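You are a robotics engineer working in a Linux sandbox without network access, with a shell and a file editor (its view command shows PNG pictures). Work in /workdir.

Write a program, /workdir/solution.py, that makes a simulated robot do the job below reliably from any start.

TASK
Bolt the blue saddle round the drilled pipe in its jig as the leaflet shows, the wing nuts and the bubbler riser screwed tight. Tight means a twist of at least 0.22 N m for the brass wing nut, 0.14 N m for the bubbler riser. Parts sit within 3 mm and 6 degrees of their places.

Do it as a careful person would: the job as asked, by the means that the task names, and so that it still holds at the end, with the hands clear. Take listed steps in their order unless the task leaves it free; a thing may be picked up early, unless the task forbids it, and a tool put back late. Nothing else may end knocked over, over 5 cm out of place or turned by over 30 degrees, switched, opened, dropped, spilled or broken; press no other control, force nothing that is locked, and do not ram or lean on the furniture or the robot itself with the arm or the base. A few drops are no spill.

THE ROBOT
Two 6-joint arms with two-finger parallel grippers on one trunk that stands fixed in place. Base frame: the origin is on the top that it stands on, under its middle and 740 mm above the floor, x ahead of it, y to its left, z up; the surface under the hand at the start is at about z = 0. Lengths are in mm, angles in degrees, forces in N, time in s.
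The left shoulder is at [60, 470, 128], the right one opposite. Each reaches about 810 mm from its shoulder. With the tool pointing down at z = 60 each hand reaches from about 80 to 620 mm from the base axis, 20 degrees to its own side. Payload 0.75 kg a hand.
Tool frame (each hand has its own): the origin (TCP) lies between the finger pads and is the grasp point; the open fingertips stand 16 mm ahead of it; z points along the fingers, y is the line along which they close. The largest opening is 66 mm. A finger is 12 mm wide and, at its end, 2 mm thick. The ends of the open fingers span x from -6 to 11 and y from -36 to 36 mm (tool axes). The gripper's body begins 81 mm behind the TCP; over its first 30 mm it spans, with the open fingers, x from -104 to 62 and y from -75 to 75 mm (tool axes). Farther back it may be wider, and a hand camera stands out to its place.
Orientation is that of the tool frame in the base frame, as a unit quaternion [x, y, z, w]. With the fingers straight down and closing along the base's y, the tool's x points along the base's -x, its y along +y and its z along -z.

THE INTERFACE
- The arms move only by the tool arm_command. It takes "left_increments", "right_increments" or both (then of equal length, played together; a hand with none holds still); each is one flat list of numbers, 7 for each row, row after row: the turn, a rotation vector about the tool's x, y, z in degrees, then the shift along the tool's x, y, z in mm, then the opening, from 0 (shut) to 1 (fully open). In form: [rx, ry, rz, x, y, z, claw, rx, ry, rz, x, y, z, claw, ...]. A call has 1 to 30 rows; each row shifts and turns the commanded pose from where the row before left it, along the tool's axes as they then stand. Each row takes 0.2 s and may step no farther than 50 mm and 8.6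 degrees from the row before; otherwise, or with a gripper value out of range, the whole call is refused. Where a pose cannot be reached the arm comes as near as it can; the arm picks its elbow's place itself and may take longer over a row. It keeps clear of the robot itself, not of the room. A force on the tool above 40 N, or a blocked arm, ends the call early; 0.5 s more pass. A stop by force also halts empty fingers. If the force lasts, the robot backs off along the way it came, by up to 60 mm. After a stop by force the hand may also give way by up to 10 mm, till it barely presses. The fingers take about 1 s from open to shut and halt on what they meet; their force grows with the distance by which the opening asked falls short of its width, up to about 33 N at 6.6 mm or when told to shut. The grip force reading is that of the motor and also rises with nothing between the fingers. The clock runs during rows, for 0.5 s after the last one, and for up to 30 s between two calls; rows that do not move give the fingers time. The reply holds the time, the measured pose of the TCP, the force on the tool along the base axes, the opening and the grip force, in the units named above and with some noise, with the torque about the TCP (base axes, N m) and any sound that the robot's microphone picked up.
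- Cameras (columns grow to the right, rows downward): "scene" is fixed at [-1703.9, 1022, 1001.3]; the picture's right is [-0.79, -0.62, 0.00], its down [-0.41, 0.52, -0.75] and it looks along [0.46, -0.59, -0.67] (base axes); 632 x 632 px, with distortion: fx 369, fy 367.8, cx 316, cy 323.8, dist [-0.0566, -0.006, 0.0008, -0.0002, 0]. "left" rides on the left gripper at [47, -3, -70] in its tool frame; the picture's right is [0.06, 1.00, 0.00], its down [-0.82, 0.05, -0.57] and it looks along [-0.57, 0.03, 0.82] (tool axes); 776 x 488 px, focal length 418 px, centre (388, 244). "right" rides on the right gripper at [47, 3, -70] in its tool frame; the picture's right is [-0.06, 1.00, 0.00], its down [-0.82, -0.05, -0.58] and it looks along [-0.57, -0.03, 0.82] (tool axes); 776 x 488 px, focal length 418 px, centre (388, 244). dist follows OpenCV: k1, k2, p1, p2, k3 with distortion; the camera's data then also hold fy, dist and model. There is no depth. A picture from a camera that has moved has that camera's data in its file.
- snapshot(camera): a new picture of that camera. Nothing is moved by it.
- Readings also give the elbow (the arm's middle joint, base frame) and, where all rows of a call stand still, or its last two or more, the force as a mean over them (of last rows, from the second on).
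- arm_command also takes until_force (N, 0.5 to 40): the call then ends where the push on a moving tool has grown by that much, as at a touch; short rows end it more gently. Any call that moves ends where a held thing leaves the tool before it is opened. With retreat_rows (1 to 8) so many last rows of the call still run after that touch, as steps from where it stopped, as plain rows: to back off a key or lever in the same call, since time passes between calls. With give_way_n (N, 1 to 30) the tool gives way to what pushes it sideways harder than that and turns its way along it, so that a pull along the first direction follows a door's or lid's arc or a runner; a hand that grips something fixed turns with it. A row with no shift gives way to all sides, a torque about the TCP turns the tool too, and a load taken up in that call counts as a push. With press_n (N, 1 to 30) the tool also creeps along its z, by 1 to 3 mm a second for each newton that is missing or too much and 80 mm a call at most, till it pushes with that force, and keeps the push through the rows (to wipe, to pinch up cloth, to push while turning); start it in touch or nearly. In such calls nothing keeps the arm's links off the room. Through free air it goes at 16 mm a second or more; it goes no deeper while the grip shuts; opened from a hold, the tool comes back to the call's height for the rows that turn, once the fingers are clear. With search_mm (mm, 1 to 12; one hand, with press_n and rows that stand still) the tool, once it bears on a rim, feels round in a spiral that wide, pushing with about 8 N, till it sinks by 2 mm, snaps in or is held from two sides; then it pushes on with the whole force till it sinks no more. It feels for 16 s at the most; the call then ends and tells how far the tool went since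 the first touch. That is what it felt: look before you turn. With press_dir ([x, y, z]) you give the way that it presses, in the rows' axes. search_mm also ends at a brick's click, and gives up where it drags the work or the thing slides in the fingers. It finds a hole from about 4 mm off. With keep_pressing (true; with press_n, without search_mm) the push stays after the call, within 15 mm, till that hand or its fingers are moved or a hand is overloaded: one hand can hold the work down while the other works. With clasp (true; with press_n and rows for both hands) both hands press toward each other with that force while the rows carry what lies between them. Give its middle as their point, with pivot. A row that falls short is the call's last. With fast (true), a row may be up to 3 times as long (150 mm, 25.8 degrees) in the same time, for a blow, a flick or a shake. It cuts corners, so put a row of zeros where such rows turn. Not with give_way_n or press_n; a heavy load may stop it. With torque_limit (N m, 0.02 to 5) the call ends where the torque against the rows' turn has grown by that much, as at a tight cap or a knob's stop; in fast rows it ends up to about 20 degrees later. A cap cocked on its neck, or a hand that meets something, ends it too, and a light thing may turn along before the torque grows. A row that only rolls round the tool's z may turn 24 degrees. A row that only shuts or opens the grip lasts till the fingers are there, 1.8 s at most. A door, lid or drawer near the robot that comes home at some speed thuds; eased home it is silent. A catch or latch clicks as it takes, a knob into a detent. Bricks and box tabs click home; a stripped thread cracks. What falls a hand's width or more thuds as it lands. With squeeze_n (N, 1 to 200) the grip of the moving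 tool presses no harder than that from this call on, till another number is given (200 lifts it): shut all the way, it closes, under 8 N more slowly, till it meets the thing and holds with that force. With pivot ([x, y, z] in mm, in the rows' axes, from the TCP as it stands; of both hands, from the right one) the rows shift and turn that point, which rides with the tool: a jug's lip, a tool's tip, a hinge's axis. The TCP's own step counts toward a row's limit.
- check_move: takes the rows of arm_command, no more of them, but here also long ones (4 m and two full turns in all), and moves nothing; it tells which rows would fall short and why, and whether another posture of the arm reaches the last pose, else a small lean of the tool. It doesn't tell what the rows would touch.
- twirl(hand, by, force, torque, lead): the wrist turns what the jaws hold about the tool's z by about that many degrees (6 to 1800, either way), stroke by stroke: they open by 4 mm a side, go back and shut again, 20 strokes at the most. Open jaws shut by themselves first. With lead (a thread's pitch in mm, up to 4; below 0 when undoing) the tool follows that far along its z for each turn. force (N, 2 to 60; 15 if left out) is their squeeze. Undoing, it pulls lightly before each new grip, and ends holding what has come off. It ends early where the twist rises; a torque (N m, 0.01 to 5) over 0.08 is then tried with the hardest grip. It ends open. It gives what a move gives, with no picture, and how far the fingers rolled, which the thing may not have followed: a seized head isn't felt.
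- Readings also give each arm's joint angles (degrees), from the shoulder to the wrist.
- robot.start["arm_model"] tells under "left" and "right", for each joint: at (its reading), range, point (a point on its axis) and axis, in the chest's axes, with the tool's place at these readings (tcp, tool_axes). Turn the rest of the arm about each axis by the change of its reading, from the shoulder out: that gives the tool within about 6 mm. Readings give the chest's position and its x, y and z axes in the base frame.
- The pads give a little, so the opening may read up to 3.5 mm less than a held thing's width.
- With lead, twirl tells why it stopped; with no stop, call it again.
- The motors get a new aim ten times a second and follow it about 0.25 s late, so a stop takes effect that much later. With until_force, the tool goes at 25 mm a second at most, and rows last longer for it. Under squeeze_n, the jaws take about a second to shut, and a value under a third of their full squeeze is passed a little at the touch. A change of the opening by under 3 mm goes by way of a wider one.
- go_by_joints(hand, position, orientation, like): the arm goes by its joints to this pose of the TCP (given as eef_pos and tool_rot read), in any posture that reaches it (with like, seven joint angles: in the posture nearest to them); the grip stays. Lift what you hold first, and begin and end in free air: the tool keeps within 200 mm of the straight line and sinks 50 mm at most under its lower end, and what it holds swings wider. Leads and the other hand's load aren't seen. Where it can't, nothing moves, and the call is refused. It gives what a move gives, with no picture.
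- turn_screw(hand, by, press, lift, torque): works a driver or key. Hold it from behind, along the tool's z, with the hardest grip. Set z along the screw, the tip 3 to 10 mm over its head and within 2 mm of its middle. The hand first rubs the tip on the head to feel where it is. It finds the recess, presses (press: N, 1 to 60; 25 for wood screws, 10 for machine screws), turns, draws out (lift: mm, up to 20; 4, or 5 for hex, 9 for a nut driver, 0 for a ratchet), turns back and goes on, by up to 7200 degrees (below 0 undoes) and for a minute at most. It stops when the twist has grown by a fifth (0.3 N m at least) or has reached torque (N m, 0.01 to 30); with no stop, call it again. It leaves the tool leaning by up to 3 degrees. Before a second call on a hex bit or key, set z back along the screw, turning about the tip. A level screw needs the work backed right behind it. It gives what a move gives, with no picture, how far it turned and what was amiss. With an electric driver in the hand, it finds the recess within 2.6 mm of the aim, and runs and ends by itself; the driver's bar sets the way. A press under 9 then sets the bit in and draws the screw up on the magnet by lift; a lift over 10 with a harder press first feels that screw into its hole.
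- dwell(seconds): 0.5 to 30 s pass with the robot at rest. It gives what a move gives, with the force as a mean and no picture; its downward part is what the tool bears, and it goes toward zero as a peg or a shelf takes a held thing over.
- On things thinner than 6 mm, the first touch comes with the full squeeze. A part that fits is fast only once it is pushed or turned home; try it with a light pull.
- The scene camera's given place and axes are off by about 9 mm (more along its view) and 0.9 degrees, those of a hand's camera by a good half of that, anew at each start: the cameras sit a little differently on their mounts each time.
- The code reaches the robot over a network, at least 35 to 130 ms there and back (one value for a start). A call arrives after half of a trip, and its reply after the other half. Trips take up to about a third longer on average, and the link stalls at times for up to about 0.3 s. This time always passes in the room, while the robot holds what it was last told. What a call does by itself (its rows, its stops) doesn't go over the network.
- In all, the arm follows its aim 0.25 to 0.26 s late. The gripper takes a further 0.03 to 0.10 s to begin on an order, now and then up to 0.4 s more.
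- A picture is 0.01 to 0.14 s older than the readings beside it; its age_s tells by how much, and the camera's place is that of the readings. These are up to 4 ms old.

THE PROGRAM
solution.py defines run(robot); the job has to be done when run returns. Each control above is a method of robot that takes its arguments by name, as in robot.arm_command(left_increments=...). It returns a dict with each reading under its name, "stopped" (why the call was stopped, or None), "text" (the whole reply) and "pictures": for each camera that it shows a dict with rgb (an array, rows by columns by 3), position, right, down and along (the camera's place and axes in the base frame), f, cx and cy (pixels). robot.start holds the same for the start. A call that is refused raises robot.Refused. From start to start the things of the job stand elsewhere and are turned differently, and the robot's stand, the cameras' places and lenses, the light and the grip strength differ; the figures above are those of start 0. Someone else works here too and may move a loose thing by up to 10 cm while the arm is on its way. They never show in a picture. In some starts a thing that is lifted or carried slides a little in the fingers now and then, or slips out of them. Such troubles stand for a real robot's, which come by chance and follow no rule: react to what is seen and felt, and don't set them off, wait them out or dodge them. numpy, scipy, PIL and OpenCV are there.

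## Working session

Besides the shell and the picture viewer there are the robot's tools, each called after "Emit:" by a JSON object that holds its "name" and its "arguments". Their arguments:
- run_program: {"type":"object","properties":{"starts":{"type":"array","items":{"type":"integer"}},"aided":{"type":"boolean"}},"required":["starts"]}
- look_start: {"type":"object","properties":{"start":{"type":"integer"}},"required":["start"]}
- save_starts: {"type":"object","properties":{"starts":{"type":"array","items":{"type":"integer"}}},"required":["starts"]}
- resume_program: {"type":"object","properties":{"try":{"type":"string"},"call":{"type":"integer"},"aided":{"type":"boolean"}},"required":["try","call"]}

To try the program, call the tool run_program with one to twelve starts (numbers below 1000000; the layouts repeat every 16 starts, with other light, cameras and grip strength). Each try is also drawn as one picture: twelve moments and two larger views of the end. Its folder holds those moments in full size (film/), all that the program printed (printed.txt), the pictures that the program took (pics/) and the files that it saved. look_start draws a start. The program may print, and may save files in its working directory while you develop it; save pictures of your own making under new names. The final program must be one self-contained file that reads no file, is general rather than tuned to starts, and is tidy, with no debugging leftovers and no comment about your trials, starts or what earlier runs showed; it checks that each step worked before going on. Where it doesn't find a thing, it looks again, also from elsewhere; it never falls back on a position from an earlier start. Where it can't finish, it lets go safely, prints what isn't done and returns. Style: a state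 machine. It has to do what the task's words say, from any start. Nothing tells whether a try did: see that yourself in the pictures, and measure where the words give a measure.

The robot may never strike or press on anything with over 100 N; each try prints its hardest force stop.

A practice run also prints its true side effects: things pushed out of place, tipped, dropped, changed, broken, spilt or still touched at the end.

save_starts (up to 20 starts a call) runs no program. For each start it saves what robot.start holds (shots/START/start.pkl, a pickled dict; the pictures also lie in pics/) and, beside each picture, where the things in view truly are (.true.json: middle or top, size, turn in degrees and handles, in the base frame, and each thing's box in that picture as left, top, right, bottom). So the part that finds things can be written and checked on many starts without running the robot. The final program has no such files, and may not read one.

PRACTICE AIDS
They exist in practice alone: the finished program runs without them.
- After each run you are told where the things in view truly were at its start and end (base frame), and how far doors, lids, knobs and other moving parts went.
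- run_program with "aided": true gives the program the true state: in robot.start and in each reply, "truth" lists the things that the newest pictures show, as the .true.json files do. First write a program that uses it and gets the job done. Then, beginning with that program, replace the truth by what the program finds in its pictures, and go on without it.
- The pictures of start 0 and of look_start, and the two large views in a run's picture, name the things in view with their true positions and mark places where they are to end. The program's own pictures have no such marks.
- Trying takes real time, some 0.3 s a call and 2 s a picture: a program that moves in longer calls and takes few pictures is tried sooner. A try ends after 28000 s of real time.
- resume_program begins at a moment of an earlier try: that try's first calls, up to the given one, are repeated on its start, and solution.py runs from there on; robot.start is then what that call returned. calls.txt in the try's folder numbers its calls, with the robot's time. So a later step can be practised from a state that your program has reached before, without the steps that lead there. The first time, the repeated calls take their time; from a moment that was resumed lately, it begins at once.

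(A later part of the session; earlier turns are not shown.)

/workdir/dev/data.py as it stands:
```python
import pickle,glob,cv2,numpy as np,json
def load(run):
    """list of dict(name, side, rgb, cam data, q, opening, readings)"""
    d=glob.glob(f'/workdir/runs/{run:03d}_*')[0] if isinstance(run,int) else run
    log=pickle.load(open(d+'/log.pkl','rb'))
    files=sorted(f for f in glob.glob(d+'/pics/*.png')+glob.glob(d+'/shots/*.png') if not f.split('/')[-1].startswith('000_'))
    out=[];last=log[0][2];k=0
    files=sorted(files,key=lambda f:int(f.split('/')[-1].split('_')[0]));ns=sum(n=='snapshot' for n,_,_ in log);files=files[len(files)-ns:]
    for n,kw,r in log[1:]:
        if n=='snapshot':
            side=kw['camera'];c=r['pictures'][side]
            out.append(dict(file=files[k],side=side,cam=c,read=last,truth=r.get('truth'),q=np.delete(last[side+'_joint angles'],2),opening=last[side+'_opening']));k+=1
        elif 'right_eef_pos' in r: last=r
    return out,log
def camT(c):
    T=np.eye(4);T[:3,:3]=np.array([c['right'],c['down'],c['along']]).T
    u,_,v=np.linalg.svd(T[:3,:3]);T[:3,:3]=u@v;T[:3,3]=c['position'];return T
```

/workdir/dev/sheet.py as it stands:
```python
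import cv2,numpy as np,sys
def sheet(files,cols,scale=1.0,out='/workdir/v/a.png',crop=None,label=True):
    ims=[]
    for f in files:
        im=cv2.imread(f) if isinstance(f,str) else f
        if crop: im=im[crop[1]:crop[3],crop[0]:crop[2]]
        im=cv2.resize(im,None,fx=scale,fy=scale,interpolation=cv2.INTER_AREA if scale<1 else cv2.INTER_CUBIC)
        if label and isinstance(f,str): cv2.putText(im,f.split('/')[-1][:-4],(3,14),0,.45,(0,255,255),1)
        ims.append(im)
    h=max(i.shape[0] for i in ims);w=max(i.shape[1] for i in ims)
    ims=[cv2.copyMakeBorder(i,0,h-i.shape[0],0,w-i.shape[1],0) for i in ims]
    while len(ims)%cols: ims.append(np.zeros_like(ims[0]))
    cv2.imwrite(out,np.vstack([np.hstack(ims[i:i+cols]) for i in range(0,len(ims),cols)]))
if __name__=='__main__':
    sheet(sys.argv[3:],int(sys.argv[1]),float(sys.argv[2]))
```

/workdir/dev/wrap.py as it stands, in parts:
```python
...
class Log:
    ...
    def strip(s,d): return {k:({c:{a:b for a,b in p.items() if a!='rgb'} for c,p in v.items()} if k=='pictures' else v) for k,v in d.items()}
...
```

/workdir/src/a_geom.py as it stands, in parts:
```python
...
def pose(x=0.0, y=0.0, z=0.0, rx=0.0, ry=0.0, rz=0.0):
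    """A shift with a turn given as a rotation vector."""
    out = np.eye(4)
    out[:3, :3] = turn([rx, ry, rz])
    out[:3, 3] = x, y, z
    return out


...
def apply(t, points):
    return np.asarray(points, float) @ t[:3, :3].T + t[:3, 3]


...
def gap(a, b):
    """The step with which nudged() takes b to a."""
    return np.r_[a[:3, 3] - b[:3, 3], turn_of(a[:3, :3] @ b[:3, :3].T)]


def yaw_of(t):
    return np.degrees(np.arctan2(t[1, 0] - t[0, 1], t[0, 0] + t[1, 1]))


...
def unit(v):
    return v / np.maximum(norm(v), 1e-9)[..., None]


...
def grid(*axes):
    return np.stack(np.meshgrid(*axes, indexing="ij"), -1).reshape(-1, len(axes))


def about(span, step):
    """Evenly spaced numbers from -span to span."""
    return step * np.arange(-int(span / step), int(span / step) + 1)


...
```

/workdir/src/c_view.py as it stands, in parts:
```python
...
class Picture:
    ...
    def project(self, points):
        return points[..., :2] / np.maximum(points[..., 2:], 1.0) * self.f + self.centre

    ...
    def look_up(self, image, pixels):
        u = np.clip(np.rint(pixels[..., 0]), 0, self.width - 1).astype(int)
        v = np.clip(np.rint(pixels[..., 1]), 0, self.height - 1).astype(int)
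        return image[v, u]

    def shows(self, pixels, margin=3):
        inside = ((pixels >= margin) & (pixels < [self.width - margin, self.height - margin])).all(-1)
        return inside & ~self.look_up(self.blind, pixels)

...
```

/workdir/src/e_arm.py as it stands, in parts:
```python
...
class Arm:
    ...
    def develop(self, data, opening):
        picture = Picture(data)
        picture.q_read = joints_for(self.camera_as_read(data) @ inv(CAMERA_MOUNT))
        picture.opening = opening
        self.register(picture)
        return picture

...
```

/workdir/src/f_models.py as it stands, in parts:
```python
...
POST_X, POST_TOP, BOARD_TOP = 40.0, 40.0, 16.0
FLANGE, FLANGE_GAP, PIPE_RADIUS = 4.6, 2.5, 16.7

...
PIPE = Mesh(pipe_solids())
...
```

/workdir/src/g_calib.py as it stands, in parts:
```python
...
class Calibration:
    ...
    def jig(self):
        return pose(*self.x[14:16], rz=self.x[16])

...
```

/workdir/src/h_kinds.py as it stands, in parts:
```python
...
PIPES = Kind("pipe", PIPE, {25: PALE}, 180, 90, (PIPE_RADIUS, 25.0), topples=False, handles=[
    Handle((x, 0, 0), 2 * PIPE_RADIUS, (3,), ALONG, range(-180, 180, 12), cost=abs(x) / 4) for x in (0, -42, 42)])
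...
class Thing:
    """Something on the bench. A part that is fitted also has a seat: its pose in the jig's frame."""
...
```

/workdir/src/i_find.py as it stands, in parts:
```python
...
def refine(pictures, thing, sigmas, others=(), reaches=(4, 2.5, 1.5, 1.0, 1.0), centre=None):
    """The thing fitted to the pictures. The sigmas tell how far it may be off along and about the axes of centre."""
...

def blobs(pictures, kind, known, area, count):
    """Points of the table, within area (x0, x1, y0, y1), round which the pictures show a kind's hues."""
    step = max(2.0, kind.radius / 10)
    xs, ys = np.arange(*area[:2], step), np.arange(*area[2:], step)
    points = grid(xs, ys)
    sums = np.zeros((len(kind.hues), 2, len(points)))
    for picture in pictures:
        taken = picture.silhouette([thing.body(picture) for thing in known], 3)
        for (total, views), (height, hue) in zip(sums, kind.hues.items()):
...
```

```bash
cd /workdir && python3 - <<'E'
import pickle,glob
import numpy as np
for run in ['016_start3','017_start3','020_start3','020_start1']:
    L=pickle.load(open(f'runs/{run}/log.pkl','rb'))
    print(run);last=None;k=0
    for i,(n,kw,r) in enumerate(L):
        T={o['name']:o for o in r.get('truth') or []}
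        g=T.get('orange grommet');o=T.get('saddle outlet');p=T.get('drilled pipe')
        if g and g['centre'][2]>60 and g['centre'][2]<72:
            cur=(g['centre'],g['tilt'],g['foot_top_z'],o and o['centre'][2]>60 and o['centre'][2]<80 and (o['centre'],o['tilt'],o['foot_top_z']),p and (p['centre'],p['tilt']))
            if cur!=last and k<16: print(i,r.get('right_opening'),*cur);k+=1
            last=cur
print(g or o or p)
E
ls runs/020_start1/pics | sed -n '100,125p' | tr '\n' ' '
```

```text
016_start3
172 12.7 [301.0, -190.0, 68.0] 2 [57.0, 79.0] False ([301.0, -190.0, 48.0], 2)
173 12.7 [301.0, -189.0, 67.0] 1 [56.0, 78.0] False ([301.0, -190.0, 48.0], 1)
174 20.5 [302.0, -189.0, 67.0] 6 [55.0, 79.0] False ([301.0, -190.0, 48.0], 2)
197 28.2 [301.0, -189.0, 67.0] 6 [55.0, 79.0] False ([301.0, -190.0, 48.0], 2)
199 28.2 [300.0, -189.0, 67.0] 2 [56.0, 78.0] ([301.0, -190.0, 72.0], 0, [49.0, 94.0]) ([301.0, -189.0, 48.0], 5)
200 36.1 [300.0, -189.0, 67.0] 3 [56.0, 78.0] ([301.0, -190.0, 72.0], 0, [49.0, 94.0]) ([301.0, -189.0, 48.0], 5)
017_start3
0 66.0 [301.0, -191.0, 67.0] 1 [56.0, 78.0] ([300.0, -190.0, 72.0], 2, [48.0, 96.0]) ([299.0, -190.0, 48.0], 7)
020_start3
188 12.7 [301.0, -190.0, 67.0] 1 [56.0, 78.0] False ([301.0, -190.0, 48.0], 1)
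189 None [301.0, -189.0, 67.0] 1 [56.0, 78.0] False ([301.0, -190.0, 48.0], 1)
190 20.7 [301.0, -190.0, 67.0] 7 [55.0, 79.0] False ([300.0, -189.0, 48.0], 1)
191 20.7 [301.0, -190.0, 67.0] 6 [55.0, 79.0] False ([300.0, -189.0, 48.0], 1)
223 28.3 [301.0, -190.0, 67.0] 6 [55.0, 79.0] False ([301.0, -190.0, 48.0], 1)
225 28.3 [301.0, -190.0, 67.0] 3 [56.0, 78.0] ([301.0, -191.0, 72.0], 0, [50.0, 94.0]) ([301.0, -190.0, 48.0], 1)
227 36.4 [301.0, -190.0, 67.0] 3 [56.0, 78.0] ([301.0, -190.0, 72.0], 0, [50.0, 94.0]) ([301.0, -190.0, 48.0], 1)
261 None [302.0, -190.0, 67.0] 6 [55.0, 79.0] ([303.0, -190.0, 72.0], 4, [46.0, 97.0]) ([301.0, -190.0, 48.0], 1)
284 18.4 [302.0, -190.0, 67.0] 6 [55.0, 79.0] ([302.0, -190.0, 72.0], 2, [48.0, 96.0]) ([301.0, -190.0, 48.0], 1)
286 27.4 [302.0, -190.0, 67.0] 6 [55.0, 79.0] ([302.0, -190.0, 72.0], 2, [48.0, 95.0]) ([301.0, -190.0, 48.0], 1)
309 13.0 [302.0, -190.0, 67.0] 6 [55.0, 79.0] ([302.0, -190.0, 72.0], 2, [48.0, 96.0]) ([301.0, -190.0, 48.0], 1)
311 0.0 [302.0, -190.0, 67.0] 6 [55.0, 79.0] ([302.0, -190.0, 72.0], 3, [47.0, 97.0]) ([301.0, -190.0, 48.0], 1)
312 5.4 [302.0, -190.0, 68.0] 6 [56.0, 80.0] ([302.0, -190.0, 72.0], 3, [48.0, 97.0]) ([301.0, -190.0, 49.0], 2)
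313 6.4 [301.0, -190.0, 67.0] 6 [55.0, 79.0] ([301.0, -189.0, 72.0], 2, [48.0, 96.0]) ([300.0, -190.0, 48.0], 1)
020_start1
187 12.4 [299.0, -190.0, 71.0] 2 [60.0, 82.0] False ([300.0, -189.0, 48.0], 1)
188 12.4 [302.0, -189.0, 67.0] 1 [56.0, 78.0] False ([301.0, -189.0, 48.0], 2)
190 20.5 [302.0, -189.0, 67.0] 9 [54.0, 80.0] False ([301.0, -189.0, 48.0], 2)
232 None [302.0, -189.0, 67.0] 12 [53.0, 80.0] False ([299.0, -189.0, 48.0], 5)
239 28.2 [302.0, -189.0, 67.0] 11 [54.0, 80.0] False ([299.0, -189.0, 48.0], 5)
240 28.3 [302.0, -189.0, 67.0] 14 [53.0, 81.0] ([302.0, -188.0, 79.0], 2, [55.0, 102.0]) ([299.0, -189.0, 48.0], 5)
241 28.3 [301.0, -189.0, 67.0] 12 [53.0, 80.0] False ([299.0, -190.0, 48.0], 4)
348 None [302.0, -190.0, 67.0] 13 [53.0, 81.0] False ([299.0, -190.0, 48.0], 6)
431 None [304.0, -191.0, 66.0] 19 [51.0, 81.0] False ([299.0, -191.0, 48.0], 12)
438 28.1 [301.0, -191.0, 67.0] 12 [54.0, 80.0] False ([299.0, -191.0, 48.0], 4)
440 28.1 [302.0, -190.0, 67.0] 15 [53.0, 81.0] ([301.0, -188.0, 79.0], 4, [55.0, 103.0]) ([299.0, -190.0, 48.0], 6)
441 28.1 [302.0, -191.0, 67.0] 13 [53.0, 80.0] False ([299.0, -191.0, 48.0], 5)
453 28.1 [302.0, -191.0, 67.0] 13 [53.0, 81.0] False ([299.0, -191.0, 48.0], 5)
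454 28.1 [302.0, -190.0, 67.0] 12 [54.0, 81.0] False ([299.0, -191.0, 48.0], 5)
455 28.3 [303.0, -190.0, 67.0] 19 [52.0, 82.0] False ([299.0, -190.0, 48.0], 8)
456 28.3 [303.0, -188.0, 67.0] 18 [52.0, 81.0] ([302.0, -188.0, 79.0], 2, [56.0, 102.0]) ([299.0, -189.0, 48.0], 8)
{'name': 'orange grommet', 'centre': [301.0, -190.0, 67.0], 'size': [22.0, 22.0, 21.0], 'yaw': -65.0, 'tilt': 3, 'foot_top_z': [56.0, 78.0]}
1113_right.png 1115_right.json 1115_right.png 1117_right.json 1117_right.png 1125_right.json 1125_right.png 1127_right.json 1127_right.png 1130_right.json 1130_right.png 1145_right.json 1145_right.png 1150_right.json 1150_right.png 1152_right.json 1152_right.png 1154_right.json 1154_right.png 1166_right.json 1166_right.png 1168_right.json 1168_right.png 1171_right.json 1171_right.png 1179_right.json 
```

```bash
cd /workdir && cat > dev/t40.py <<'E'
from lib import *
run='/workdir/runs/'+sys.argv[1];V,L=load(run)
ids=[int(a) for a in sys.argv[3:]]
ims=[]
for i in ids:
    im=cv2.imread(V[i]['file']);t=[(o['tilt']) for o in V[i]['truth'] or [] if o['name']=='drilled pipe']
    cv2.putText(im,f'{i} {t}',(3,24),0,.8,(0,255,255),2);ims.append(im)
sheet(ims,3,float(sys.argv[2]))
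E
python3 dev/t40.py 020_start3 0.6 42 47 54 61 68 75
```

```text
(no output)
```

View /workdir/v/a.png

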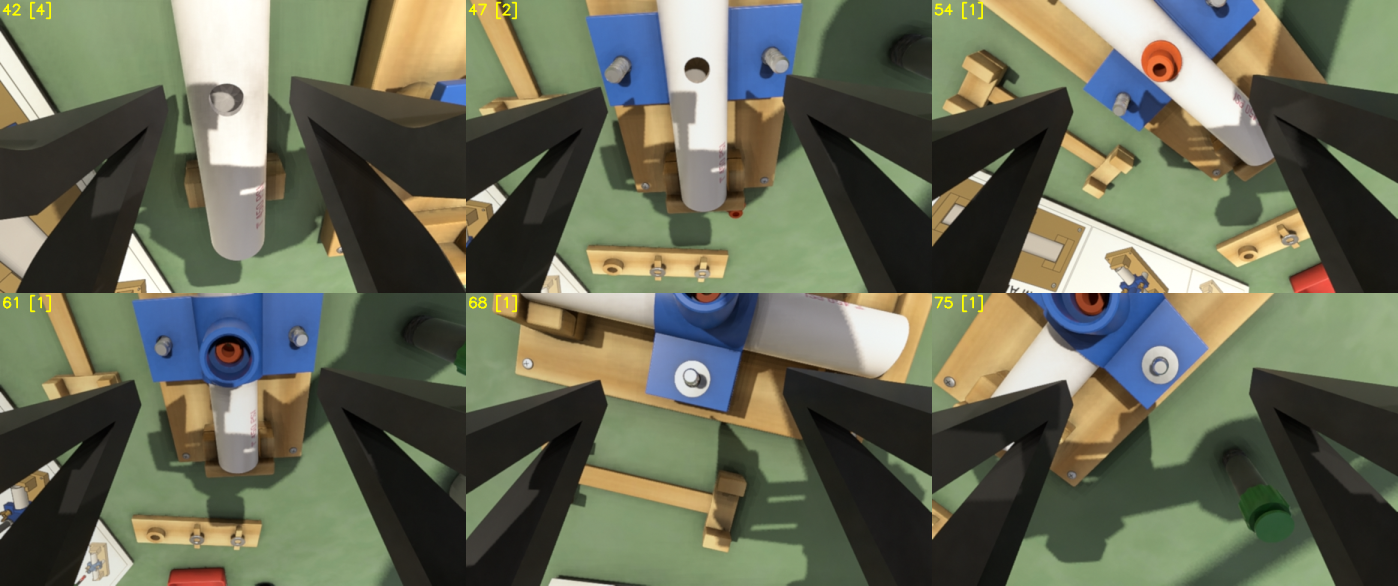

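```bash
cd /workdir && cat >> dev/lib.py <<'E'
import io
class _Log: pass
class _U(pickle.Unpickler):
    def persistent_load(s,k): return globals().get(k[1])
    def find_class(s,m,n): return globals()[n] if n in globals() and not m.startswith(('numpy','builtins')) else super().find_class(m,n)
def truth(n): return ''
def checkpoint(*a): pass
def job_at(run,call=None):
    """the checkpointed Job of a run (the last one by default)"""
    exec(compile(open('/workdir/src/z_job.py').read(),'z_job','exec'),globals())
    S=pickle.load(open(f'/workdir/runs/{run}/states.pkl','rb'))
    return _U(io.BytesIO(S[call or max(S)][1])).load()
def shots(run,J,ids):
    V,L=load('/workdir/runs/'+run);out=[]
    for i in ids:
        v=V[i];p=J.hand.arm.develop(dict(v['cam'],rgb=cv2.imread(v['file'])[...,::-1]),v['opening']);p.truth=v['truth'] or [];p.index=i;out.append(p)
    return out
E
cat > dev/t41.py <<'E'
from lib import *
run=sys.argv[1];J=job_at(run,int(sys.argv[2]));H=J.hand
pipe=J.steps[3].part
ims=[]
for p in shots(run,J,[int(a) for a in sys.argv[3:]]):
    axes=H.jig.pose@pose(z=47.6,rz=yaw_of(pipe.seat))
    f=refine([p],Thing(PIPE,axes,PIPES),(1,1,1,.01,.5,.5),[t for t in H.things if t is not pipe and t.seat is not None]+[H.jig],(4,2.5,1.5,1,1),axes)
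    xs,an=np.arange(-100,100,.5),np.arange(-90,90,1.)
    g=grid(an,xs);pts=np.c_[g[:,1],-PIPE_RADIUS*np.sin(np.radians(g[:,0])),PIPE_RADIUS*np.cos(np.radians(g[:,0]))]
    px=p.project(apply(p.view@f.pose,pts)).astype(np.float32).reshape(len(an),len(xs),2)
    im=cv2.remap(p.rgb[...,::-1].copy(),px,None,cv2.INTER_LINEAR)
    cv2.putText(im,f"{p.index} {[o['tilt'] for o in p.truth if o['name']=='drilled pipe']}",(3,14),0,.5,(0,255,255),1)
    ims.append(im);print(p.index,f.merit,gap(f.pose,axes))
sheet(ims,3,1)
E
python3 dev/t41.py 020_start3 289 47 51 54 61 68 75 81 82 83
```

```text
47 0.9314169300695694 [ 0.39 -0.98  0.23  0.34  0.01  0.  ]
51 0.8313210700687609 [ 0.17  0.   -0.03  0.    0.   -0.04]
54 0.9172969299292414 [ 0.12 -0.34  0.28  0.06  0.   -0.04]
61 0.7592212472001755 [ 0.85 -0.75  0.34  0.16  0.    0.25]
68 0.8584399798820759 [ 1.12 -0.7   0.27  0.29  0.01  0.28]
75 0.6773841267005705 [ 0.73  0.02 -0.09 -0.16 -0.    0.2 ]
81 0.8433458608136226 [ 0.28  0.01 -0.17  0.01  0.   -0.19]
82 0.917715001240962 [ 0.97 -1.19  0.95 -0.31 -0.01  0.05]
83 0.9093166195231376 [ 0.01  0.16  0.06  0.04  0.   -0.16]
```

View /workdir/v/a.png

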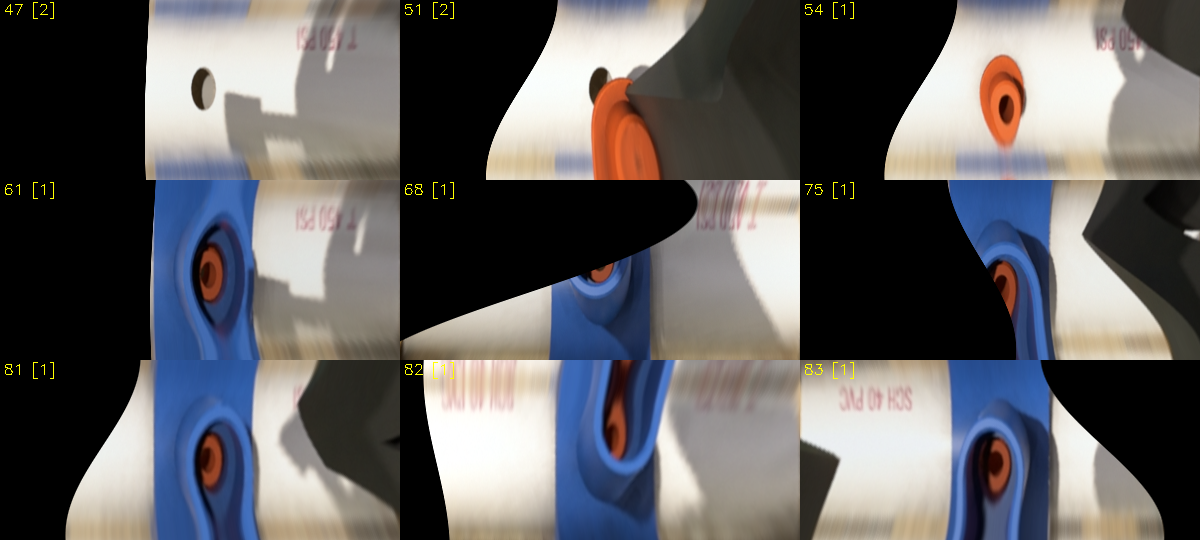

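```bash
cd /workdir && python3 - <<'E'
s=open('src/i_find.py').read()
s=s.replace('''def blobs(''','''def roll_by_print(picture, axes):
    """How far the pipe is rolled about the x of some level axes, told by the red print along it; None if none shows."""
    angles, ends = about(80, 1), np.r_[-80:-46:0.5, 46:80:0.5]
    normals = np.c_[0 * angles, -np.sin(np.radians(angles)), np.cos(np.radians(angles))] @ axes[:3, :3].T
    spots = axes[:3, 3] + PIPE_RADIUS * normals[:, None] + ends[:, None] * axes[:3, 0]
    pixels = picture.project(apply(picture.view, spots))
    shown = picture.shows(pixels) & ((unit(picture.camera[:3, 3] - spots) * normals[:, None]).sum(-1) > 0.3)
    chroma = picture.look_up(picture.chroma, pixels)
    shown &= chroma[..., 0] > chroma[..., 1] - 0.1
    if shown.sum() < 500:
        return None
    ink = shown * np.clip(chroma.sum(-1) - np.median(chroma[shown].sum(-1)) - 0.04, 0, 0.3)
    ink = ink.sum(1) / (shown.sum(1) + 10)
    near = np.abs(angles - angles[np.convolve(ink, np.ones(19), "same").argmax()]) < 15
    print('  ink', ink[near].mean().round(3), ink[~near].mean().round(3), shown[near].sum(1).min())  #dbg
    if ink[near].mean() < 0.008 + 3 * ink[~near].mean() or shown[near].sum(1).min() < 30:
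        return None
    middle = np.average(angles[near], weights=ink[near])
    return middle - np.sign(middle) * PRINT_ANGLE


def blobs(''')
open('src/i_find.py','w').write(s)
s=open('src/f_models.py').read()
s=s.replace("FLANGE, FLANGE_GAP, PIPE_RADIUS = 4.6, 2.5, 16.7","FLANGE, FLANGE_GAP, PIPE_RADIUS, PRINT_ANGLE = 4.6, 2.5, 16.7, 50.0")
open('src/f_models.py','w').write(s)
E
cat > dev/t41.py <<'E'
from lib import *
run=sys.argv[1];J=job_at(run,int(sys.argv[2]));H=J.hand
pipe=J.steps[3].part
for p in shots(run,J,eval(sys.argv[3])):
    axes=H.jig.pose@pose(z=47.6,rz=90)
    f=refine([p],Thing(PIPE,axes,PIPES),(1,1,.5,.01,.5,.5),[t for t in H.things if t is not pipe and t.seat is not None]+[H.jig],(4,2.5,1.5,1,1),axes)
    import io,contextlib
    b=io.StringIO()
    with contextlib.redirect_stdout(b): r=roll_by_print(p,f.pose)
    print(p.index,round(f.merit,2),[o['tilt'] for o in p.truth if o['name']=='drilled pipe'],r and round(r,1),b.getvalue().strip())
E
python3 dev/t41.py 020_start3 289 "[47,54,58,59,61,68,75,81,82,83,84,85,86]"; python3 dev/t41.py 020_start1 1123 "[46,53,54,55,56,60,62,66,70,72,82,84,90,110,130,150,153,160,171,172,173]"
```

```text
47 0.93 [2] None ink 0.032 0.0 0
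54 0.92 [1] None ink 0.05 0.0 25
58 0.39 [1] None ink 0.028 0.0 25
59 0.51 [1] 1.1 ink 0.037 0.0 30
61 0.76 [1] 0.3 ink 0.039 0.0 68
68 0.85 [1] None ink 0.019 0.001 0
75 0.7 [1] None ink 0.0 0.0 0
81 0.84 [1] None ink 0.004 0.0 4
82 0.92 [1] None ink 0.012 0.0 0
83 0.91 [1] -0.8 ink 0.043 0.0 68
84 0.7 [1] 0.4 ink 0.041 0.0 38
85 0.91 [1] None ink 0.003 0.0 0
86 0.91 [1] -0.7 ink 0.043 0.0 68
46 0.95 [0] None ink 0.014 0.0 0
53 0.91 [2] None ink 0.0 0.0 0
54 0.94 [2] 3.1 ink 0.041 0.0 43
55 0.94 [2] 3.4 ink 0.036 0.0 68
56 0.95 [2] None ink 0.02 0.0 0
60 0.27 [2] None 
62 0.5 [3] None ink 0.022 0.0 21
66 0.32 [6] None ink 0.007 0.0 13
70 0.07 [6] None 
72 0.9 [6] 6.2 ink 0.051 0.0 48
82 0.32 [7] None ink 0.01 0.0 14
84 0.08 [11] None 
90 0.88 [5] 4.8 ink 0.047 0.0 42
110 0.91 [7] 7.3 ink 0.037 0.0 112
130 0.0 [14] None 
150 0.4 [7] None ink 0.001 0.0 2
153 0.86 [3] 4.9 ink 0.029 0.0 68
160 0.93 [3] None ink 0.0 0.0 0
171 0.92 [4] 5.3 ink 0.038 0.0 39
172 0.93 [4] None ink 0.014 0.0 0
173 0.93 [4] 4.8 ink 0.044 0.0 68
```

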